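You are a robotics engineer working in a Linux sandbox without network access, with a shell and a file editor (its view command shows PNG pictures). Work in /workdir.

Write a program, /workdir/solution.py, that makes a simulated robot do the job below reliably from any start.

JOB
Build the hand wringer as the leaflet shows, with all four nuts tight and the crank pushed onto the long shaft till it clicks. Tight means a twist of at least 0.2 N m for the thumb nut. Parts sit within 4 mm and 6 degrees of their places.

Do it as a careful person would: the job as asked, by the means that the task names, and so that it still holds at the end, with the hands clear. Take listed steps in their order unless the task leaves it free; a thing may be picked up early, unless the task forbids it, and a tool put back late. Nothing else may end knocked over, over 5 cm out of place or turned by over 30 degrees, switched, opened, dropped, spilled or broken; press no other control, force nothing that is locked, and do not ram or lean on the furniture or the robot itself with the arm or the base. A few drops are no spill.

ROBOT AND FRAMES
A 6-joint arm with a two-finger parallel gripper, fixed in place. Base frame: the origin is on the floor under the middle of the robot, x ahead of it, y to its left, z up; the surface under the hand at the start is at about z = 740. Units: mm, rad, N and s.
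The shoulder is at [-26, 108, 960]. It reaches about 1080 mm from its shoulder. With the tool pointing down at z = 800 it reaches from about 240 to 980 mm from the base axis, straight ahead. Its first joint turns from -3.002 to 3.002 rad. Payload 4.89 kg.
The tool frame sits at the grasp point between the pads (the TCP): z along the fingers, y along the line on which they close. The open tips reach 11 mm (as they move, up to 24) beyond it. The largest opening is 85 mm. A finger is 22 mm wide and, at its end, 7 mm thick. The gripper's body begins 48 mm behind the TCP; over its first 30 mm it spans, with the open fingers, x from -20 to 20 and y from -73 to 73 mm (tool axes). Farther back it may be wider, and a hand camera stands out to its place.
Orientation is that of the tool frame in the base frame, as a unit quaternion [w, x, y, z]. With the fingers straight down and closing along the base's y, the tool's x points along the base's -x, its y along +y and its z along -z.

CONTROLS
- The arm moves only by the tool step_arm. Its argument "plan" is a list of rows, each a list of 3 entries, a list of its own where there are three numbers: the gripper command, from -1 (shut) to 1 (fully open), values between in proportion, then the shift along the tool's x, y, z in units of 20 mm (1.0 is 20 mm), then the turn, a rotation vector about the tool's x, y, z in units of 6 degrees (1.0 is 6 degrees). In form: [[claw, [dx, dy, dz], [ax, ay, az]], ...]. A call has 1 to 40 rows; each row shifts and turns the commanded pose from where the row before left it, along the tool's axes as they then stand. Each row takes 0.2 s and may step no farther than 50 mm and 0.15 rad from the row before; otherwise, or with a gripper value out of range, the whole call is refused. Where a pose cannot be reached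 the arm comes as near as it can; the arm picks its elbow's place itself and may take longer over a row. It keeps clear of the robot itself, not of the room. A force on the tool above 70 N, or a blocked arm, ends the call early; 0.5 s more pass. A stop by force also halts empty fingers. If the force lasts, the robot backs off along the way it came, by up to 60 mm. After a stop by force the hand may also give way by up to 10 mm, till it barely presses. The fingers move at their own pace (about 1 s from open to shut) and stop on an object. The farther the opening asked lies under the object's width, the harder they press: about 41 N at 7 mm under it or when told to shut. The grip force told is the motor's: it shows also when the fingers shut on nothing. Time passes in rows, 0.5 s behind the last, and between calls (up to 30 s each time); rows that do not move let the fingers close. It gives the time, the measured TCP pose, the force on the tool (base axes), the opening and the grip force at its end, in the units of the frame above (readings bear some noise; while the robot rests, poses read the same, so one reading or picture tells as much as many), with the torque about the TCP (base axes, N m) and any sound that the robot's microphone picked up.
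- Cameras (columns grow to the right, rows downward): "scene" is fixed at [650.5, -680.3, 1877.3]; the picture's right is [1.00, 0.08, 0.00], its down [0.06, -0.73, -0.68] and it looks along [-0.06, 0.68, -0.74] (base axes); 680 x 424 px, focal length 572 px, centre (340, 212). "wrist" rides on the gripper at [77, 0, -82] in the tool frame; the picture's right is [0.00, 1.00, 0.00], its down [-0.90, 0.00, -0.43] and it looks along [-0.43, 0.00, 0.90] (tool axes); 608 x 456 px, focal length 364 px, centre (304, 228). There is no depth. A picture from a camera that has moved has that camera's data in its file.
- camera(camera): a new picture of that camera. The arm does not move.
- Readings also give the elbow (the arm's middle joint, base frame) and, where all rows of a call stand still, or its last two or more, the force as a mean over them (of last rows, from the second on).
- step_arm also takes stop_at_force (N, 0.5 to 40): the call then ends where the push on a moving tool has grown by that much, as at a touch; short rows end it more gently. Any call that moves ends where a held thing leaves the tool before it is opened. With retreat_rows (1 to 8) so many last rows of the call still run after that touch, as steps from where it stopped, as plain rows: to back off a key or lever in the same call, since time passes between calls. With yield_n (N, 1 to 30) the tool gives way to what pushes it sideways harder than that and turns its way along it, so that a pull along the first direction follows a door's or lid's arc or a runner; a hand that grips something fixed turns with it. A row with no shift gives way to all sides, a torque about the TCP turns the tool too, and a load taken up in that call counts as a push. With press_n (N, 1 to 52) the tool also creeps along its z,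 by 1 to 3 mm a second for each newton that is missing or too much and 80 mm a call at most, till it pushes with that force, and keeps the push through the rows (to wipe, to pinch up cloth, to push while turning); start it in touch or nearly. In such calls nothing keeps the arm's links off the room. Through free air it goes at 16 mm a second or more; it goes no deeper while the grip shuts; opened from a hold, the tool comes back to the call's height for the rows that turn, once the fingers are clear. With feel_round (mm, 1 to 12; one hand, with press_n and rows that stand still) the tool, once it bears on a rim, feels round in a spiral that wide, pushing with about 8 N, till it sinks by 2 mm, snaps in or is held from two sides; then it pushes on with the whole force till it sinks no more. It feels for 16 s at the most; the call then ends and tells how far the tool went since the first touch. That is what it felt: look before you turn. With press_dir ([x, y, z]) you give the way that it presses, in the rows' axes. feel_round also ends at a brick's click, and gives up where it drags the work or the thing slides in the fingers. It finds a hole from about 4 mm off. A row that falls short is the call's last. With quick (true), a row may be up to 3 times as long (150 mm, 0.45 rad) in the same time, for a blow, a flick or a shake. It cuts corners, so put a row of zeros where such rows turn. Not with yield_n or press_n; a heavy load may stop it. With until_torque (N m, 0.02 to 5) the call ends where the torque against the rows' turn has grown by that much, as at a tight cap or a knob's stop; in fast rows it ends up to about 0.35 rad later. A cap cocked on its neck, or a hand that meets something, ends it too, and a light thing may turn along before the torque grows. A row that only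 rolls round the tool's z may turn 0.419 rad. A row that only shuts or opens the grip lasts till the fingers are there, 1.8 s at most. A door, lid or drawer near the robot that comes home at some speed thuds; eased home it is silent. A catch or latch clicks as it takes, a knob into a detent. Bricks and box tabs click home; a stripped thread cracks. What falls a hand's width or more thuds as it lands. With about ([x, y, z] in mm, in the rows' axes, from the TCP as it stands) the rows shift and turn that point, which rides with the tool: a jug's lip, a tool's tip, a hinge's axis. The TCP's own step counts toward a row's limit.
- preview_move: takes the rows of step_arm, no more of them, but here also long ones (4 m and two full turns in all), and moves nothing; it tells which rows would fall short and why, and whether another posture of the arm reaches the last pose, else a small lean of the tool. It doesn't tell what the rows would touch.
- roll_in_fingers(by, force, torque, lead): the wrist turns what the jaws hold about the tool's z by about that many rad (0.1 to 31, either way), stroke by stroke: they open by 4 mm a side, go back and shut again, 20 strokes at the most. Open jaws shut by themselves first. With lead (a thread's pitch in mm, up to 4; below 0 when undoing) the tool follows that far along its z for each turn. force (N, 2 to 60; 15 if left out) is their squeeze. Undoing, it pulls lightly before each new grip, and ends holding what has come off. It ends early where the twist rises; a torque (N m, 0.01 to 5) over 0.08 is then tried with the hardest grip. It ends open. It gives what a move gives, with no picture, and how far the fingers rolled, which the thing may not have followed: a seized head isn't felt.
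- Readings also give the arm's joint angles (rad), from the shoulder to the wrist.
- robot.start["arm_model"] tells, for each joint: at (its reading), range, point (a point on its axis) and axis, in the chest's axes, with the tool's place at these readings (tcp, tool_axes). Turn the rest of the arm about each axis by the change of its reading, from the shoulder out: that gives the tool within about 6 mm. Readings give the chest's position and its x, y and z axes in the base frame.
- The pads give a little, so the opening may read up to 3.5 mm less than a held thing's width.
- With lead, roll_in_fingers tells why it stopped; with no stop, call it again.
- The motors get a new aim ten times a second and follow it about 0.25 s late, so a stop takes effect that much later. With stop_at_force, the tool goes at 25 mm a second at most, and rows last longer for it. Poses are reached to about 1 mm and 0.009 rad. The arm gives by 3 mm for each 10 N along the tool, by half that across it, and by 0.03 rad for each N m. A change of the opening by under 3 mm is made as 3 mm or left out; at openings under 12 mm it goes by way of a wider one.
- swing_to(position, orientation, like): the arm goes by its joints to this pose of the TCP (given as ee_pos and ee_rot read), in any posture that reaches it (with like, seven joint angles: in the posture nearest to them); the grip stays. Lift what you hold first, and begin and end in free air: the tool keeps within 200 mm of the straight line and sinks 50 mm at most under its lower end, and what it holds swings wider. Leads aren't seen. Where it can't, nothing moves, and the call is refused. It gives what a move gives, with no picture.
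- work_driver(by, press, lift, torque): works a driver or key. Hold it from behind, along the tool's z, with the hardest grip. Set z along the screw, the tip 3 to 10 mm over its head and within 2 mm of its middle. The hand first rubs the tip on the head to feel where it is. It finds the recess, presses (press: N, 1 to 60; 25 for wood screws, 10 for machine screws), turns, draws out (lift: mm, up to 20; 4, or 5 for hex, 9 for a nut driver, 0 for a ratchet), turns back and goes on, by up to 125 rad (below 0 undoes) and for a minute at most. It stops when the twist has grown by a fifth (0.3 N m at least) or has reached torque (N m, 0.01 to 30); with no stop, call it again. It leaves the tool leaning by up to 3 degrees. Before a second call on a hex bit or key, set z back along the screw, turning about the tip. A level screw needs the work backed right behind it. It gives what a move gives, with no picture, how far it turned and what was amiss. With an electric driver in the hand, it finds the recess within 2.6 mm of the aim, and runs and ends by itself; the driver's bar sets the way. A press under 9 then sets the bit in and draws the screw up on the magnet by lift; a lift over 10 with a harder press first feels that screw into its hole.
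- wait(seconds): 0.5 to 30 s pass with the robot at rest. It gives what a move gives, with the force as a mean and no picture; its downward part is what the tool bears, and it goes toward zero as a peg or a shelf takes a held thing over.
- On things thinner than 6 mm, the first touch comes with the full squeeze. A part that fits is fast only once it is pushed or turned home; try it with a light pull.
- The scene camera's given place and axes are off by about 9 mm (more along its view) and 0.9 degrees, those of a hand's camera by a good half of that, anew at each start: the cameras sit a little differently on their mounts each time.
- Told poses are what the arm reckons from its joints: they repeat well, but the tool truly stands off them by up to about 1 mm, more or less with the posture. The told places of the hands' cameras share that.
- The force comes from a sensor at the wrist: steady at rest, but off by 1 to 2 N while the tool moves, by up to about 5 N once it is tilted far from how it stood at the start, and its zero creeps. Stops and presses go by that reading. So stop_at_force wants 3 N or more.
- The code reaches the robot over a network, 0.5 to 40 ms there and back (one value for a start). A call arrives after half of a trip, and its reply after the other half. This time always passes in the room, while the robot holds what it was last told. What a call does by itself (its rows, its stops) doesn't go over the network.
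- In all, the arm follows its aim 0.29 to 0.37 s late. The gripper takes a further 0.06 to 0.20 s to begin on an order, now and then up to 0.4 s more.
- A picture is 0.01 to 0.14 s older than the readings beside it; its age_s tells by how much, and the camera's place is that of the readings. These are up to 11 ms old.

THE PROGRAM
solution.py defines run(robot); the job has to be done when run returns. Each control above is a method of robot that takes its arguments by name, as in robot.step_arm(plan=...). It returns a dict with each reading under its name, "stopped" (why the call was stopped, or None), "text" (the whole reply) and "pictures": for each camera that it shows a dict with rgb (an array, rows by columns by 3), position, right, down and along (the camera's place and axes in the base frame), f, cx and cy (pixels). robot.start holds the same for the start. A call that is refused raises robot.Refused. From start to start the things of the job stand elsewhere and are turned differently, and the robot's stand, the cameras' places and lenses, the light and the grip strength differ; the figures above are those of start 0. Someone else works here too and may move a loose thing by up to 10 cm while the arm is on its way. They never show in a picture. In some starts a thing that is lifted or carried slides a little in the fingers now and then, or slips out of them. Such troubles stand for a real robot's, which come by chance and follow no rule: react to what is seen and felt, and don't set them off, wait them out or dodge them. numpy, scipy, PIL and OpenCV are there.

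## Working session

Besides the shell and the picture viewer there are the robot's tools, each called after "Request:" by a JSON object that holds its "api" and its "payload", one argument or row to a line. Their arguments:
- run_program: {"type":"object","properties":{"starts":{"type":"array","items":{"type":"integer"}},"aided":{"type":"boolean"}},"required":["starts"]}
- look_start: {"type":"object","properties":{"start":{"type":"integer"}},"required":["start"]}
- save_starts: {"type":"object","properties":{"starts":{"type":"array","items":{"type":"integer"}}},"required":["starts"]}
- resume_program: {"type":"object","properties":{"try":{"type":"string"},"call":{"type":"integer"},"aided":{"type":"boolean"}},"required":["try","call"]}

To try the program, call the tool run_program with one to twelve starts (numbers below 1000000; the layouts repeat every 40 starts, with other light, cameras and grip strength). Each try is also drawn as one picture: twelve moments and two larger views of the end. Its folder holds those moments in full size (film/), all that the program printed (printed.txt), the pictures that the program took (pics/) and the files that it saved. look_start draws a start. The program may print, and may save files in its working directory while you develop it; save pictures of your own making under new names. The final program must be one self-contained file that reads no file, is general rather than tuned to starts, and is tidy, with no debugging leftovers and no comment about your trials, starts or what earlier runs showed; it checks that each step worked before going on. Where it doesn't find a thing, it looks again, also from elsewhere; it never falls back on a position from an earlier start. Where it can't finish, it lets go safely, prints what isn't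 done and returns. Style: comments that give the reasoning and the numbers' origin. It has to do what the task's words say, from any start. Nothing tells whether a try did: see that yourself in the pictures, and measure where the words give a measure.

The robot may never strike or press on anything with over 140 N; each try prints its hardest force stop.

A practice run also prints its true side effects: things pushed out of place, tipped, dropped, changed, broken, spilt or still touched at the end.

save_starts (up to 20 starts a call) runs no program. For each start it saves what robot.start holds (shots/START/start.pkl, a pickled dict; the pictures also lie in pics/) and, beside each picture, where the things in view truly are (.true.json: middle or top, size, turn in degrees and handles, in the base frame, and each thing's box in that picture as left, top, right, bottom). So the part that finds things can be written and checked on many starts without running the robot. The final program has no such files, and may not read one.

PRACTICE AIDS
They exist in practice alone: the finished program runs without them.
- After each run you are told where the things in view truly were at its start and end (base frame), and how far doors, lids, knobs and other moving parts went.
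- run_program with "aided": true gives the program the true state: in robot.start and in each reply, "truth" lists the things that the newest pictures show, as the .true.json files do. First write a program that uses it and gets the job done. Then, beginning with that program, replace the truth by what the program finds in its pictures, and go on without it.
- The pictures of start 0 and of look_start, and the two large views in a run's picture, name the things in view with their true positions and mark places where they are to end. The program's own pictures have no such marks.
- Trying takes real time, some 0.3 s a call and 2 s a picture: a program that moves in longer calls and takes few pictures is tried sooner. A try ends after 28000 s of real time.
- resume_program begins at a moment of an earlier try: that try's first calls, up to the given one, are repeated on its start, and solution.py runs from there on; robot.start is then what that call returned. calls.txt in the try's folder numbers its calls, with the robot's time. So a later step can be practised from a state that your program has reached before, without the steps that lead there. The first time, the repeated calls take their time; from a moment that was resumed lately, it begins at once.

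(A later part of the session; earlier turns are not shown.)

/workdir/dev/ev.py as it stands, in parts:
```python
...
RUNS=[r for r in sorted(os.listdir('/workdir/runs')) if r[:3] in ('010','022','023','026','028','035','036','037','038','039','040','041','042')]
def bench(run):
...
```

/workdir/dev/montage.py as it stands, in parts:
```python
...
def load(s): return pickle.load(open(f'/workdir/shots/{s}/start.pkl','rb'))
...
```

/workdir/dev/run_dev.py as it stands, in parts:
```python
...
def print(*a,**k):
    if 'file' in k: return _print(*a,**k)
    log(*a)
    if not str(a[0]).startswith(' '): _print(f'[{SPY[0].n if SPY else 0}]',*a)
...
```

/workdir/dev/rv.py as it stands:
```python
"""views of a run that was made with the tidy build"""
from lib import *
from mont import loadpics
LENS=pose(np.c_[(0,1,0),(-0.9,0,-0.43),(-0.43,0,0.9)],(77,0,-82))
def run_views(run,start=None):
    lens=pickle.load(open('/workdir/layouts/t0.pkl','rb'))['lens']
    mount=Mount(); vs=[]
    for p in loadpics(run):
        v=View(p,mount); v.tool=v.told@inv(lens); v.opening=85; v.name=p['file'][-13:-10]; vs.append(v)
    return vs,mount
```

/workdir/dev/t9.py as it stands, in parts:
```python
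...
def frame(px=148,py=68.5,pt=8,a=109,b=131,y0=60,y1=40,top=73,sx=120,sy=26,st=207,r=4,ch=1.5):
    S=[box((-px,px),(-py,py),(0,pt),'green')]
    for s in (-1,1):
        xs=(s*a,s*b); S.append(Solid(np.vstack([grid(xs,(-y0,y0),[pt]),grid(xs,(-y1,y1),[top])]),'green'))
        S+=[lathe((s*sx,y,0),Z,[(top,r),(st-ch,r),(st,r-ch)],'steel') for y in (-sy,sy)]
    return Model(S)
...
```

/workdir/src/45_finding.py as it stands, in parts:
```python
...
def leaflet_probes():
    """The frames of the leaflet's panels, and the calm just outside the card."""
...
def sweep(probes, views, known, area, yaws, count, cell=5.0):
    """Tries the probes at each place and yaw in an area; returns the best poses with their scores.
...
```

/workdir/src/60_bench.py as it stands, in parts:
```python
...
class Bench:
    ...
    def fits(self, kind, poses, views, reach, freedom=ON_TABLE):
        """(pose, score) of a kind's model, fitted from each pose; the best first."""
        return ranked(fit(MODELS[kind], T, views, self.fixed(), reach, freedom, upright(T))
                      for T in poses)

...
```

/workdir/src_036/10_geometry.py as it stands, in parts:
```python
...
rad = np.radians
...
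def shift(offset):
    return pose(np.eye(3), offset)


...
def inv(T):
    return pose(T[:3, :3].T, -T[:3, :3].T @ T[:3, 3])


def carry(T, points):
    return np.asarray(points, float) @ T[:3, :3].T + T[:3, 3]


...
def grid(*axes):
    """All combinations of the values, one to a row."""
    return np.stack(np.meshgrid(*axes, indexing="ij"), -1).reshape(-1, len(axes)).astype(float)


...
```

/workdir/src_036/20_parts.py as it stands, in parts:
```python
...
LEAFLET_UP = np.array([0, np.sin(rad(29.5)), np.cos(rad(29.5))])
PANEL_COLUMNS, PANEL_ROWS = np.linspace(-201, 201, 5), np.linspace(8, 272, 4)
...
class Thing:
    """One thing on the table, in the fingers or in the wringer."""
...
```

View /workdir/view/a.png

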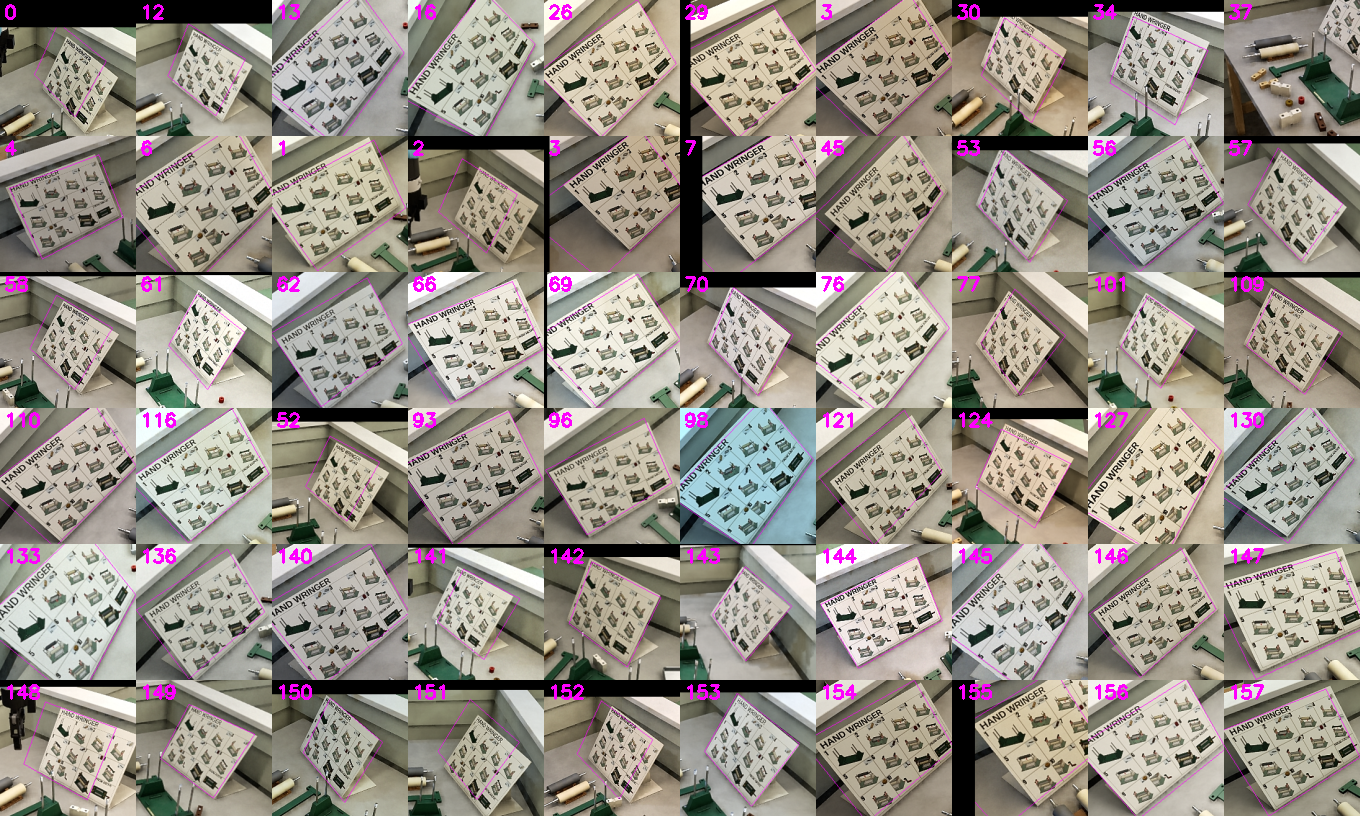

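```bash
cd /workdir/dev && export OMP_NUM_THREADS=1 OPENBLAS_NUM_THREADS=1 && cat > t64.py <<'E'
from ev import *
O={x[0]:x[2] for i in (0,1) for x in pickle.load(open(f'/tmp/l{i}.pkl','rb'))}
def probes2():
    along, slants = np.arange(-195, 196, 15), np.arange(19, 272, 22)
    lines = np.vstack([grid(along, PANEL_ROWS), grid(PANEL_COLUMNS, slants)])
    calm = np.vstack([grid(along, [-16]), grid((-230, 230), slants), grid((-290,-270,-250,-230,230,250,270,290), PANEL_ROWS)])
    return [(X * x + LEAFLET_UP * slant, "line", weight / len(spots))
            for spots, weight in ((lines, 1), (calm, -0.6)) for x, slant in spots]
for run in RUNS[int(sys.argv[1])::2]:
    b,vs,F,d,mis=bench(run); b.things=[Thing(k,T) for k,T in O[run] if k!='leaflet']; b.frame=[t for t in b.things if t.kind=='frame'][0]
    behind = b.frame.T @ shift((-50, 240, 0)), 550, 170; line=run[4:]
    for pr in (leaflet_probes(),probes2()):
        c=sweep(pr, vs, b.things, behind, rad(np.arange(-45, 46, 2)), 3); line+=' |'
        for T,s in c:
            if pr is not None and T is c[2][0]: continue
            T2,sc=b.fits('leaflet',[T],vs,6)[0]; line+=f' {carry(inv(F),T2[:3,3])[0]:.0f},{carry(inv(F),T2[:3,3])[1]:.0f} {s:.2f}/{sc:.2f}'
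    G=[T for k,T,l in d['things'] if k=='leaflet']
    print(line,'G',G and round(carry(inv(F),G[0][:3,3])[0]),flush=True)
E
(python t64.py 0 > /tmp/a.txt 2>&1 & python t64.py 1 > /tmp/b.txt 2>&1; wait; cat /tmp/a.txt /tmp/b.txt | sed 's/start//' | sort -n)
```

```text
0 | -302,196 0.30/0.75 -249,187 0.27/0.49 | -302,196 0.30/0.75 -244,186 0.26/0.49 G -305
1 | -245,187 0.58/0.66 -131,180 0.46/0.42 | -245,187 0.58/0.66 -131,180 0.41/0.42 G -234
2 | -281,182 0.52/0.69 -322,183 0.43/0.59 | -281,182 0.52/0.69 -322,183 0.41/0.59 G -282
3 | -278,223 0.56/0.72 -236,231 0.46/0.55 | -278,223 0.56/0.72 -236,231 0.43/0.55 G -273
3 | 354,296 0.17/0.22 -280,225 0.16/0.80 | 354,296 0.17/0.22 -280,225 0.16/0.80 G -273
4 | -189,245 0.20/0.70 -89,247 0.18/0.38 | -189,245 0.20/0.70 -91,247 0.17/0.39 G -179
6 | -336,214 0.38/0.76 -133,199 0.36/0.26 | -336,214 0.38/0.76 -133,199 0.33/0.26 G -336
7 | -332,196 0.51/0.73 -292,196 0.42/0.51 | -332,196 0.52/0.73 -292,196 0.40/0.51 G -330
12 | -295,225 0.16/0.74 -340,222 0.14/0.79 | -295,225 0.17/0.74 -332,223 0.13/0.79 G -299
13 | -296,204 0.34/0.77 -257,193 0.30/0.41 | -296,204 0.34/0.77 -257,193 0.29/0.41 G -295
16 | -224,199 0.29/0.74 -135,181 0.28/0.41 | -224,199 0.28/0.74 -135,181 0.27/0.41 G -223
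26 | -247,197 0.27/0.67 -134,179 0.26/0.34 | -247,197 0.26/0.67 -178,184 0.25/0.38 G -241
29 | -204,217 0.22/0.81 -129,223 0.21/0.67 | -204,217 0.22/0.81 -160,221 0.20/0.79 G -196
30 | -319,178 0.28/0.83 -284,169 0.26/0.42 | -319,178 0.28/0.83 -275,166 0.25/0.40 G -318
34 | -304,212 0.26/0.77 -270,207 0.22/0.53 | -304,212 0.27/0.77 -272,206 0.21/0.51 G -303
37 | 391,111 0.26/0.21 357,93 0.26/0.17 | 391,111 0.25/0.21 363,105 0.25/0.18 G -262
45 | -205,179 0.56/0.72 -161,177 0.43/0.49 | -205,179 0.56/0.72 -161,177 0.40/0.49 G -199
52 | -302,225 0.45/0.68 -259,231 0.41/0.58 | -302,225 0.45/0.68 -259,231 0.39/0.58 G -299
53 | -296,204 0.64/0.74 -254,192 0.52/0.49 | -296,204 0.63/0.74 -254,192 0.50/0.49 G -295
56 | -231,200 0.50/0.66 -151,182 0.43/0.42 | -231,200 0.49/0.66 -151,182 0.42/0.42 G -223
57 | -231,200 0.56/0.72 -193,203 0.47/0.56 | -231,200 0.55/0.73 -270,197 0.43/0.60 G -233
58 | -230,237 0.52/0.75 -190,234 0.45/0.58 | -230,237 0.51/0.75 -190,234 0.44/0.58 G -225
61 | -258,218 0.53/0.69 -212,216 0.45/0.51 | -258,218 0.52/0.69 -212,216 0.44/0.51 G -250
62 | -228,215 0.50/0.66 -256,221 0.42/0.58 | -228,215 0.50/0.66 -256,221 0.41/0.58 G -226
66 | -251,195 0.52/0.64 -138,175 0.45/0.41 | -251,195 0.52/0.64 -138,175 0.44/0.41 G -241
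69 | -202,215 0.57/0.76 -235,212 0.50/0.58 | -202,215 0.57/0.76 -165,218 0.48/0.53 G -196
70 | -318,179 0.60/0.69 -268,165 0.51/0.44 | -318,179 0.60/0.69 -268,165 0.48/0.44 G -318
76 | -253,243 0.52/0.75 -215,242 0.45/0.64 | -253,243 0.51/0.75 -168,240 0.43/0.56 G -247
77 | -264,211 0.52/0.75 -150,215 0.46/0.43 | -264,211 0.52/0.75 -150,215 0.44/0.43 G -262
93 | -297,205 0.55/0.67 -265,196 0.48/0.50 | -297,205 0.54/0.67 -265,196 0.45/0.50 G -295
96 | -230,200 0.53/0.71 -151,183 0.44/0.49 | -230,200 0.53/0.71 -151,183 0.43/0.49 G -223
98 | -230,237 0.54/0.78 -183,233 0.47/0.56 | -230,237 0.54/0.78 -183,233 0.46/0.56 G -225
101 | -250,219 0.49/0.70 -217,218 0.41/0.46 | -250,219 0.50/0.70 -217,218 0.40/0.46 G -250
109 | -202,217 0.65/0.81 -164,220 0.54/0.64 | -202,217 0.65/0.81 -236,214 0.53/0.65 G -196
110 | -328,181 0.62/0.65 -281,168 0.50/0.44 | -328,181 0.62/0.65 -281,168 0.47/0.44 G -318
116 | -255,240 0.51/0.76 -202,239 0.46/0.60 | -255,240 0.52/0.76 -202,239 0.44/0.60 G -247
121 | -247,186 0.49/0.65 -346,188 0.37/0.59 | -247,186 0.50/0.65 -304,186 0.35/0.50 G -234
124 | -187,253 0.52/0.79 -217,252 0.44/0.61 | -187,253 0.53/0.79 -142,254 0.42/0.57 G -179
127 | -332,195 0.54/0.71 -296,198 0.43/0.53 | -332,195 0.54/0.71 -369,199 0.40/0.60 G -330
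130 | -309,231 0.46/0.70 -207,222 0.42/0.44 | -309,231 0.45/0.70 -207,222 0.38/0.44 G -314
133 | -295,205 0.60/0.65 -192,174 0.53/0.37 | -295,205 0.57/0.65 -192,174 0.51/0.37 G -295
136 | -233,200 0.54/0.72 -185,190 0.45/0.50 | -233,200 0.54/0.72 -185,190 0.44/0.50 G -223
140 | -334,215 0.56/0.71 -229,209 0.48/0.52 | -334,215 0.56/0.70 -230,210 0.45/0.52 G -336
141 | -257,220 0.54/0.70 -208,218 0.45/0.50 | -257,220 0.54/0.70 -208,218 0.44/0.50 G -250
142 | -230,215 0.53/0.70 -182,205 0.44/0.47 | -230,215 0.52/0.70 -182,205 0.43/0.47 G -226
143 | -279,239 0.51/0.69 -170,253 0.47/0.46 | -279,239 0.51/0.69 -170,253 0.44/0.46 G -280
144 | -251,233 0.47/0.76 -146,238 0.41/0.49 | -251,233 0.47/0.76 -225,234 0.39/0.54 G -254
145 | -280,190 0.51/0.78 -242,189 0.44/0.53 | -280,190 0.51/0.78 -319,191 0.41/0.61 G -275
146 | -251,197 0.55/0.70 -204,188 0.47/0.46 | -251,197 0.54/0.70 -204,188 0.46/0.46 G -241
147 | -328,180 0.51/0.70 -279,183 0.47/0.52 | -328,180 0.49/0.70 -279,183 0.46/0.52 G -327
148 | -225,212 0.48/0.64 -326,213 0.42/0.67 | -225,212 0.48/0.64 -326,213 0.39/0.67 G -214
149 | -202,218 0.63/0.79 -156,222 0.55/0.59 | -202,218 0.63/0.78 -156,222 0.52/0.59 G -196
150 | -319,178 0.61/0.71 -248,158 0.50/0.41 | -319,178 0.60/0.71 -288,169 0.47/0.48 G -318
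151 | -268,203 0.51/0.71 -303,193 0.41/0.67 | -268,203 0.51/0.71 -303,193 0.39/0.67 G -274
152 | -344,187 0.53/0.69 -299,185 0.45/0.48 | -344,187 0.53/0.69 -299,185 0.43/0.48 G -335
153 | -229,204 0.52/0.74 -185,202 0.45/0.53 | -229,204 0.52/0.74 -185,202 0.43/0.53 G -227
154 | -310,209 0.51/0.72 -196,190 0.42/0.39 | -310,209 0.51/0.72 -264,201 0.40/0.55 G -303
155 | -254,202 0.54/0.72 -212,212 0.46/0.60 | -254,202 0.54/0.72 -212,212 0.43/0.60 G -250
156 | -253,241 0.54/0.72 -167,238 0.45/0.54 | -253,241 0.53/0.72 -205,240 0.43/0.59 G -247
157 | -261,212 0.50/0.75 -220,213 0.42/0.53 | -261,212 0.49/0.75 -216,213 0.39/0.53 G -262
```

```bash
cd /workdir && ls && cat src/40_vision.py && cat src/60_bench.py
```

```text
__pycache__
build.sh
dev
layouts
pics
runs
shots
solution.py
src
src_022
src_023
src_026
src_028
src_035
src_036
start0
view
# --------------------------------------------------------------------------------------------
# Pictures
# --------------------------------------------------------------------------------------------

def sample(image, pixels, outside=0.0):
    """Bilinear values of an image at pixels given as (..., column and row)."""
    pixels = np.asarray(pixels, np.float32)
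    count = pixels[..., 0].size
    width = 1024  # cv2.remap wants a map of moderate sides
    padded = np.zeros(((count // width + 1) * width, 2), np.float32)
    padded[:count] = pixels.reshape(-1, 2)
    values = cv2.remap(image, padded.reshape(-1, width, 2), None, cv2.INTER_LINEAR,
                       borderValue=(outside,) * 3)
    return values.reshape(-1, *image.shape[2:])[:count].reshape(pixels.shape[:-1] + image.shape[2:])


def blur(image, sigma):
    return cv2.GaussianBlur(np.asarray(image, np.float32), (0, 0), sigma)


# Each paint's range of redness, yellowness and lightness (see View.colours). The limits lie midway
# between the clusters that the parts form in pictures, in light and in shade.
PAINTS = {
    "green": lambda red, yellow, light: (red < -0.15) & (yellow > -0.08),
    "red": lambda red, yellow, light: red > 0.68,
    "brass": lambda red, yellow, light: (red < 0.68) & (yellow > 0.45 + 0.6 * red),
    "tan": lambda red, yellow, light: ((red > -0.06) & (yellow > 0.13) & (yellow < 0.45 + 0.6 * red)
                                       & (red < 0.5 * yellow + 0.03) & (light > -0.7)),
    "brown": lambda red, yellow, light: ((red > 0.13) & (red < 0.68) & (red > 0.5 * yellow + 0.03)
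                                         & (light < 0)),
    "white": lambda red, yellow, light: (abs(red) < 0.15) & (yellow < 0.13) & (light > 0.1),
    "cream": lambda red, yellow, light: ((abs(red - 0.03) < 0.08) & (abs(yellow - 0.19) < 0.16)
                                         & (light > 0.17 - 1.5 * yellow)),
    "grey": lambda red, yellow, light: ((red > -0.15) & (yellow < -0.045 - 0.15 * light)
                                        & (light < -0.2)),
    "table": lambda red, yellow, light: (abs(red) < 0.07) & (abs(yellow) < 0.1) & (light > -0.4),
}
HOLED = {"tan": "lower block", "white": "middle block", "brown": "upper block", "red": "buffer",
         "green": "top bar", "brass": "nut"}


class Mount:
    """How the hand camera truly sits, relative to its told pose."""

    def __init__(self):
        self.error = np.eye(4)


class View:
    """A picture with its camera; for the hand camera also the tool's pose and opening."""

    def __init__(self, picture, mount=None, tool=None, opening=None):
        self.rgb = np.asarray(picture["rgb"], np.uint8)
        self.size = self.rgb.shape[1::-1]
        self.focal = picture["f"]
        self.centre = np.array([picture["cx"], picture["cy"]]) - 0.5  # counted in pixel centres
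        u, _, vt = np.linalg.svd(np.c_[picture["right"], picture["down"], picture["along"]])
        self.told = pose(u @ vt, picture["position"])
        self.mount, self.tool, self.opening = mount or Mount(), tool, opening
        self.masks = {}

    @property
    def camera(self):
        return self.told @ self.mount.error

    @property
    def eye(self):
        return self.camera[:3, 3]

    def project(self, points):
        """Pixels and depths of points."""
        local = carry(inv(self.camera), points)
        depth = np.maximum(local[..., 2], 1.0)
        return local[..., :2] / depth[..., None] * self.focal + self.centre, depth

    def on_level(self, pixels, z):
        """Where the rays through these pixels meet the height z."""
        offsets = (np.asarray(pixels, float) - self.centre) / self.focal
        rays = np.concatenate([offsets, np.ones_like(offsets[..., :1])], -1) @ self.camera[:3, :3].T
        return self.eye + rays * ((z - self.eye[2]) / np.minimum(rays[..., 2], -1e-3))[..., None]

    def outline(self, model, T):
        """The pixels that a model at T covers."""
        covered = np.zeros(self.size[::-1], np.uint8)
        for solid in model.solids:
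            pixels, depth = self.project(carry(T, solid.points))
            if np.sum(depth > 8) >= 3:
                corners = np.clip(pixels[depth > 8], -2e4, 2e4) * 16
                cv2.fillConvexPoly(covered, cv2.convexHull(corners.astype(np.int32)), 1, shift=4)
        return covered > 0

    @cached_property
    def free(self):
        """1 where the picture shows something other than the fingers."""
        free = np.ones(self.size[::-1], np.float32)
        if self.tool is not None:
            free[self.outline(finger_model(self.opening), self.tool)] = 0
        free[:2], free[-2:], free[:, :2], free[:, -2:] = 0, 0, 0, 0
        return free

    def sees(self, points, others=()):
        """Which points are in the picture and not behind the fingers or one of the other things."""
        pixels, depth = self.project(points)
        seen = (sample(self.free, pixels) > 0.99) & (depth > 20)
        for thing in others:
            local = inv(thing.T)
            seen[seen] = ~thing.model.hides(carry(local, points[seen]), carry(local, self.eye))
        return seen

    @cached_property
    def tones(self):
        """The picture on a scale where edges in dark and in bright parts count about alike."""
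        return np.log(blur(self.rgb, 0.7) + 40)

    @cached_property
    def colours(self):
        """Redness, yellowness and lightness as log ratios, each counted from the grey table's."""
        r, g, b = np.moveaxis(np.log(blur(self.rgb, 0.8) + 8), -1, 0)
        colours = np.dstack([r - g, g - b, np.maximum(r, g)])
        some = colours[::4, ::4].reshape(-1, 3)
        pale = some[(abs(some[:, 0] - 0.04) < 0.13) & (abs(some[:, 1] - 0.07) < 0.2)]
        if len(pale) < 200:
            pale = some
        table = np.median(pale[pale[:, 2] >= np.percentile(pale[:, 2], 50)], axis=0)
        table[2] = min(table[2], np.log(263) - 0.14)  # in glaring light, white is clipped at 255
        return colours - table

    def mask(self, paint):
        """1 where the picture has this paint's colour. "line" stands for any fine, sharp detail."""
        if paint not in self.masks:
            if paint == "line":
                shade = self.tones.mean(2)
                detail = blur(abs(shade - blur(shade, 1.5)), 1.2)
                self.masks[paint] = np.clip((detail - 1.5 * np.median(detail)) / 0.015, 0, 1)
            else:
                # Where red and green are both clipped, any pale paint may be meant.
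                glare = (self.rgb[..., :2].min(2) > 250) & (paint in ("white", "cream"))
                matches = PAINTS[paint](*np.moveaxis(self.colours, -1, 0))
                self.masks[paint] = np.float32(matches | glare)
        return self.masks[paint]

    @cached_property
    def holes(self):
        """Dark ellipses: rows of column, row, long radius and short radius."""
        value = blur(self.rgb.max(2), 0.7)
        found = []
        for level in (16, 22, 30, 40, 55, 75, 100, 130):
            dark = np.uint8(value < level)
            count, labels, stats, centres = cv2.connectedComponentsWithStats(dark)
            for i in range(1, count):
                x, y, w, h, area = stats[i]
                border = min(x, y, self.size[0] - x - w, self.size[1] - y - h)
                if not 10 <= area <= 2000 or border < 3:
                    continue
                if any(np.hypot(*(centres[i] - hole[:2])) < hole[2] for hole in found):
                    continue
                spread = np.cov(np.nonzero(labels[y:y + h, x:x + w] == i)[::-1]) + np.eye(2) / 12
                squares, axes = np.linalg.eigh(spread)
                filled = area / (4 * np.pi * np.sqrt(squares.prod()))
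                if squares[0] > 0.2 * squares[1] and filled > 0.93:
                    hole = trace_ellipse(value, centres[i], 2 * axes * np.sqrt(squares))
                    found += [] if hole is None else [hole]
        return np.array(found).reshape(-1, 4)

    @cached_property
    def marks(self):
        """(kind, pixel) of each hole, named after the paint around it."""
        found = []
        for column, row, long, short in self.holes:
            around = ring((column, row, 0), Z, 0.8 * (long + short), 16)[:, :2]
            shares = {kind: sample(self.mask(paint) * self.free, around).mean()
                      for paint, kind in HOLED.items()}
            kind = max(shares, key=shares.get)
            if shares[kind] > 0.45:
                found.append((kind, np.array([column, row])))
        return found


def trace_ellipse(value, centre, axes):
    """Follows the rim of a dark spot to a fraction of a pixel; None if it is no clean ellipse."""
    spokes = ring((0, 0, 0), Z, 1, 32)[:, :2] @ axes.T
    radii = np.linalg.norm(spokes, axis=1)[:, None]
    steps = np.arange(-2, 0.8 * radii.max() + 3, 0.25)
    profiles = sample(value, centre + unit(spokes)[:, None] * (radii + steps)[..., None])
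    steps = steps[2:-2]
    rise = (profiles[:, 4:] - profiles[:, :-4]) * (steps < 0.6 * radii + 2)
    if np.percentile(rise.max(1), 15) < 4:
        return None
    near_peak = abs(steps - steps[rise.argmax(1)][:, None]) <= 1.5
    weights = np.clip(rise - 0.6 * rise.max(1, keepdims=True), 0, None) * near_peak + 1e-9
    rim = centre + unit(spokes) * (radii + (weights @ steps / weights.sum(1))[:, None])
    middle, sides, angle = cv2.fitEllipse(rim.astype(np.float32))
    radii = np.maximum(np.array(sides) / 2, 0.1)
    local = (rim - middle) @ turn(Z * rad(angle))[:2, :2]
    misfit = (np.linalg.norm(local / radii, axis=1) - 1) * np.sqrt(radii.prod())
    if not np.sqrt(np.mean(misfit ** 2)) < 0.25 + 0.02 * radii.max():
        return None
    return np.r_[middle, radii.max(), radii.min()]
# --------------------------------------------------------------------------------------------
# The bench: what is where, and the looking that keeps this true
# --------------------------------------------------------------------------------------------

# Where the survey looks, in the frame's axes: x, y and the heading of the view (0: to the back).
# Different headings turn the camera about, which is what shows the error of its mount.
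SURVEY = [(0, -60, 0), (-330, -60, 0), (-180, -120, -75), (-220, 230, 0), (40, 60, -130),
          (330, -120, 0), (330, 130, 0), (250, -40, 80)]
SECOND_SURVEY = [(-450, -150, 40), (-100, -250, 0), (200, -260, 0), (520, -150, 0), (500, 120, 40),
                 (150, 230, 30), (-60, 150, 60), (-350, 120, -40), (0, 0, 90)]
FOUND = 0.55  # share of edges: true fits have 0.6 to 0.85, false ones stay under 0.55
SURE = 0.63  # the same from close by, where true fits have 0.66 or more
# How much better a part has to fit upright than upside down. A collar or a groove on top adds
# edges, so only their absence tells: an upright nut leads by 0.2 or more, one on its head by
# nothing; an upright lower block leads by nothing, one upside down by -0.17.
UPRIGHT_LEAD = {"nut": 0.1, "lower block": -0.09}
ALL_ROUND = np.arange(0, 2 * np.pi, rad(4))


def upright(T):
    """The base frame's axes at the origin of a pose, as a pose in that one's frame."""
    return pose(T[:3, :3].T, (0, 0, 0))


class Bench:
    def __init__(self, robot):
        self.robot, self.arm, self.mount = robot, Arm(robot), Mount()
        self.table, self.off_table, self.things, self.frame = TABLE_Z, None, [], None
        self.held, self.in_hand = None, None  # the thing in the fingers, its pose in the tool frame
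        self.lost_at = None  # where a part was last known that has not been looked for since
        self.floor = TABLE_Z + 290  # above the leaflet, the tallest thing, until all is located
        self.first_view = View(robot.start["pictures"]["wrist"], self.mount, self.arm.T,
                               self.arm.width)
        self.lens = inv(self.arm.T) @ self.first_view.told

    def others(self, *things):
        return [thing for thing in self.things if thing not in things]

    def loose(self, kind):
        return [thing for thing in self.things if thing.loose and thing.kind == kind]

    def count(self, kind):
        return sum(thing.kind == kind for thing in self.things)

    def missing(self):
        """The kinds of which a part is not accounted for; last the pan, which has no paint."""
        return sorted((kind for kind in KIT if self.count(kind) < KIT[kind]),
                      key=lambda kind: kind == "pan")

    def strike_off(self, thing):
        self.things.remove(thing)
        self.lost_at = thing.middle

    def room(self, *without):
        return Room(self.arm.kinematics, self.others(self.held, *without), self.table, self.floor)

    def inland(self, spots):
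        """How far spots lie from the table's edge."""
        return self.off_table.query(spots * (1, 1, 0) + Z * self.table)[0]

    def way_to(self, T):
        """Poses of a clear way to T, or None."""
        arm = self.arm
        room = self.room().using(max(arm.width, arm.opening), self.held and self.held.model,
                                 self.in_hand)
        route = Route(room, arm.aim, T)
        poses = route.low(self.inland) if self.held else None
        if poses is None:
            poses = route.overhead(32 if self.held else 45)
        return None if poses is None else poses + [T]

    def go(self, T):
        """Moves to a pose on a clear way."""
        way = self.way_to(T)
        if way is None:
            raise Trouble("there is no clear way")
        if not self.arm.follow(way + [T]):
            raise Trouble(f"a move ended early ({self.arm.stopped or 'out of reach'})")

    def picture(self):
        picture = self.robot.camera(camera="wrist")["pictures"]["wrist"]
        if self.held:
            self.held.T = self.arm.T @ self.in_hand
        return View(picture, self.mount, self.arm.T, self.arm.width)

    def look_at(self, target, heading, distance=430):
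        """A picture of a spot, as near to this heading and as steep as the reach allows."""
        room = self.room().using(self.arm.opening)
        choices = sorted(itertools.product((0, 20, -20, 40, -40, 70, -70, 100, -100),
                                           (75, 65, 55, 45), (0, 40, 90)),
                         key=lambda c: abs(c[0]) / 20 - c[1] / 10 + c[2] / 50)
        for aside, steep, farther in choices:
            bearing = turn(Z * (heading + rad(aside)))[:3, :3]
            along, right = bearing @ (np.cos(rad(steep)), 0, -np.sin(rad(steep))), bearing[:, 1]
            T = pose(np.c_[right, np.cross(along, right), along],
                     target - along * (distance + farther)) @ inv(self.lens)
            if room.is_clear(T, 0 if self.floor else 20):
                try:
                    self.go(T)
                    return [self.picture()]
                except Trouble:
                    continue
        return []

    def look_round(self, F, spots):
        return [view for x, y, heading in spots
                for view in self.look_at(carry(F, (x, y, 0)), yaw_of(F) + rad(90 + heading))]

    def facing_robot(self, F):
        """The frame is the same from both sides but for its label, which faces the worker."""
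        return F if F[:3, 1] @ (F[:3, 3] - self.arm.kinematics.base) > 0 else F @ turn(Z * np.pi)

    def survey(self):
        """Calibrates the camera and locates everything."""
        # The scene camera is good to some 25 mm: enough to tell where to look.
        scene, frame = View(self.robot.start["pictures"]["scene"]), MODELS["frame"]
        probes = paint_probes(frame, np.eye(4))
        F = self.facing_robot(sweep(probes, [scene], [], (flat(550, 0, TABLE_Z, 0), 450, 900),
                                    ALL_ROUND[:45], 1, cell=8.0)[0][0])
        self.arm.opening = FULL_OPENING
        views = [self.first_view]
        for spots in (SURVEY, SECOND_SURVEY):
            views += self.look_round(F, spots)
            self.table, misfit = calibrate(views, self.mount)
            if misfit < 1 and self.take_stock(views, flat(*F[:2, 3], self.table, yaw_of(F))):
                break
        if self.frame is None or not self.count("leaflet"):
            raise Trouble("the frame or the leaflet is not found")
        self.floor, self.off_table = None, self.map_table(views)

    def map_table(self, views):
        """The spots that may not be table: they neither show its grey nor lie between things."""
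        spots = carry(self.frame.T, grid(np.arange(-720, 720, 15), np.arange(-450, 450, 15), [0]))
        votes = sum(view.sees(spots, self.things)
                    * (2 * sample(view.mask("table"), view.project(spots)[0]) - 1)
                    for view in views)
        corners = np.vstack([carry(thing.T, thing.model.corners) for thing in self.things])
        between = Delaunay(corners[:, :2]).find_simplex(spots[:, :2]) >= 0
        return cKDTree(spots[(votes < 0.5) & ~between])

    def take_stock(self, views, F):
        """Lists all things afresh from the survey's views. Returns whether none is missing."""
        self.things, self.frame = [], None
        for kind in HOLED.values():  # first, since the green bar would mislead the frame's search
            self.adopt(kind, self.fits(kind, from_holes(kind, views, self.table), views, 2), views)
        poses = sweep(paint_probes(MODELS["frame"], np.eye(4)), views, self.things, (F, 120, 120),
                      rad(np.arange(-20, 21, 2)), 3)
        if not self.adopt("frame", self.fits("frame", [T for T, _ in poses], views, 5), views):
            return False
        self.frame = self.things[-1]
        self.search(views, self.work_area())
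        self.things += [Thing("cradle", flat(*roller.T[:2, 3], self.table, yaw_of(roller.T)))
                        for kind in ROLLERS for roller in self.loose(kind)]
        behind = self.frame.T @ shift((-50, 240, 0)), 550, 170
        poses = sweep(leaflet_probes(), views, self.things, behind, rad(np.arange(-45, 46, 2)), 5)
        self.adopt("leaflet", self.fits("leaflet", [T for T, _ in poses], views, 6), views)
        return self.count("leaflet") and not self.missing()

    def work_area(self):
        """All of the table that the arm can reach."""
        return self.frame.T @ shift((50, -20, 0)), 640, 360

    def fixed(self):
        return [thing for thing in self.things if not thing.loose]

    def fits(self, kind, poses, views, reach, freedom=ON_TABLE):
        """(pose, score) of a kind's model, fitted from each pose; the best first."""
        return ranked(fit(MODELS[kind], T, views, self.fixed(), reach, freedom, upright(T))
                      for T in poses)

    def adopt(self, kind, fits, views):
        """Lists the best fits that are good enough. Returns whether there was one."""
        count = len(self.things)
        for T, score in ranked(fits):
            if score < FOUND or self.count(kind) >= KIT.get(kind, 1):
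                break
            thing = Thing(kind, T)
            crowded = thing.loose and any(thing.overlaps(other) for other in self.others(self.held)
                                          if other.kind != "cradle")
            if painted(thing.model, T, views, self.fixed()) > 0.4 and not crowded:
                self.things.append(thing)
        return len(self.things) > count

    def traces(self, kind, views, area, fallen, known, probes=paint_probes):
        """Poses in an area at which the views match a part's probes; the clearest first."""
        if kind in ROLLERS:  # a cradle explains nothing of what lies in it
            known = [thing for thing in known if thing.kind != "cradle"]
        return [T for T, score in ranked(
            (T @ rest, score) for rest in rests(kind, fallen)
            for T, score in sweep(probes(MODELS[kind], rest), views, known, area, ALL_ROUND, 5))
            if score > 0.25]

    def search(self, views, area, fallen=False):
        """Looks for the missing parts in an area of the views."""
        for kind in self.missing():
            poses = from_holes(kind, views, self.table) if kind in HOLED.values() else []
            poses = [T for T in poses if all(gap(T, thing.T)[0] > 5 for thing in self.things)]
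            poses += self.traces(kind, views, area, fallen, self.things)
            poses += self.traces(kind, views, area, fallen, self.things, outline_probes)[:4]
            fits = self.fits(kind, poses, views, 5)
            if fallen:  # it may lie on the plate or on another part, if that fits clearly better
                poses += [up(T, PLATE_TOP) for T in poses]
                fits += [(T, score - 0.06) for T, score in self.fits(kind, poses, views, 5, ANYHOW)]
            self.adopt(kind, fits, views)

    def suspects(self, kind, views, area, count):
        """The clearest traces of a part: on the bare table, in the frame, and up on the stack."""
        level = LEVEL[kind] + MODELS[kind].corners[:, 2].min()
        beside = [thing for thing in self.things if thing.kind not in ("frame", "pan")]
        alike = [thing for thing in self.things if thing.kind == kind]
        return [T for where, known in ((area, self.things), (area, beside),
                                       ((up(self.frame.T, level), 140, 50), alike))
                for T in self.traces(kind, views, where, True, known)[:count]]

    def search_askew(self, views, area):
        """Looks for missing parts that lean on something or lie in the frame: fits from tilts
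        and heights picked at random, then from ever nearer to the best of those."""
        generator = np.random.default_rng(0)
        for kind in self.missing():
            model, poses, fits = MODELS[kind], self.suspects(kind, views, area, 3), []
            for spread in (1.0, 0.6, 0.3):
                starts = []
                for T in poses * 12:
                    middle = carry(T, model.middle)
                    tilt = min(0.3, 20 / model.size) * generator.normal(0, spread, 3) * (1, 1, 0.3)
                    offset = generator.normal(0, spread ** 2, 3) * (5, 5, 10)
                    T = shift(middle + offset) @ turn(tilt) @ shift(-middle) @ T
                    sunk = self.table - carry(T, model.corners)[:, 2].min()
                    starts.append(up(T, 2 * max(sunk, 0)))
                fits = ranked(fits + self.fits(kind, starts, views, 5, ANYHOW))
                poses = [T for T, _ in fits[:3]]
            self.adopt(kind, [(T, score - 0.06) for T, score in fits], views)

    def shows(self, view, thing):
        """Whether a view shows enough of a thing, and steeply enough (33 degrees) to locate it."""
        points = carry(thing.T, thing.model.skin[0][::7])
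        return (unit(view.eye - thing.middle)[2] > 0.55
                and view.sees(points, self.others(thing)).mean() > 0.45)

    def refit(self, thing, T, views, reach=2.0):
        """Fits a thing anew as it lies in T. A round one that stands level has no yaw to find."""
        spins = thing.kind in ("nut", "buffer") and abs(T[2, 2]) > 0.95
        freedom = ON_TABLE[:5] + (0,) if spins else ON_TABLE
        return fit(thing.model, T, views, self.others(thing), reach, freedom, upright(T))

    def review(self, views):
        """Checks the loose things that the views show: refines them, or strikes them off."""
        for thing in [thing for thing in self.others(self.held) if thing.loose]:
            good = [view for view in views if self.shows(view, thing)]
            if good:
                T, score = self.refit(thing, thing.T, good)
                if score < SURE:  # the fit from afar may have taken a shadow for an edge
                    wider, its_score = self.refit(thing, thing.T, good, 6.0)
                    if its_score > max(score + 0.05, FOUND):
                        T, score = wider, its_score
                # The paint is unsure in the hand's shade, so its absence only raises the bar.
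                paint = painted(thing.model, T, good, self.others(thing))
                if score > FOUND + (-0.1 if paint > 0.3 else 0.05):
                    thing.T = T
                else:
                    self.strike_off(thing)

    def check_way_up(self, thing, views):
        """From afar, a nut or a lower block looks much the same upside down; a close view tells."""
        if thing.kind in UPRIGHT_LEAD:
            now = self.refit(thing, thing.T, views)[1]
            T, score = self.refit(thing, thing.T @ up(turn(Y * np.pi), HEIGHT[thing.kind]), views)
            if score > max(now + UPRIGHT_LEAD[thing.kind] * T[2, 2], FOUND):
                thing.T = T

    def look_down_at(self, spot, aside, distance):
        """A picture of a spot, looking outwards from the robot but for an angle."""
        outwards = np.arctan2(*(spot - self.arm.kinematics.base)[1::-1])
        return self.look_at(spot, outwards + aside, distance)

    def look_closely(self, spot):
        """Looks for the missing parts round a spot, from three sides."""
        area = flat(*spot[:2], self.table, 0), 220, 220
        distance = 310 + max((MODELS[kind].size for kind in self.missing()), default=0)
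        views = [view for aside in rad([-75, 0, 75])
                 for view in self.look_down_at(spot, aside, distance)]
        if views:
            self.review(views)
            self.search(views, area, fallen=True)
            self.search_askew(views, area)

    def find_again(self):
        """Looks where a part was lost, then everywhere, till none is missing."""
        self.arm.opening, views, area = FULL_OPENING, [], self.work_area()
        if self.lost_at is not None:
            self.look_closely(np.r_[self.lost_at[:2], self.table])
        for spots in (SURVEY, SECOND_SURVEY):
            if self.missing():
                views += self.look_round(self.frame.T, spots)
                self.review(views)
                self.search(views, area, fallen=True)
            for kind in self.missing():
                for T in self.suspects(kind, views, area, 1):
                    if kind in self.missing():
                        self.look_closely(T[:3, 3])
        self.lost_at = None
```

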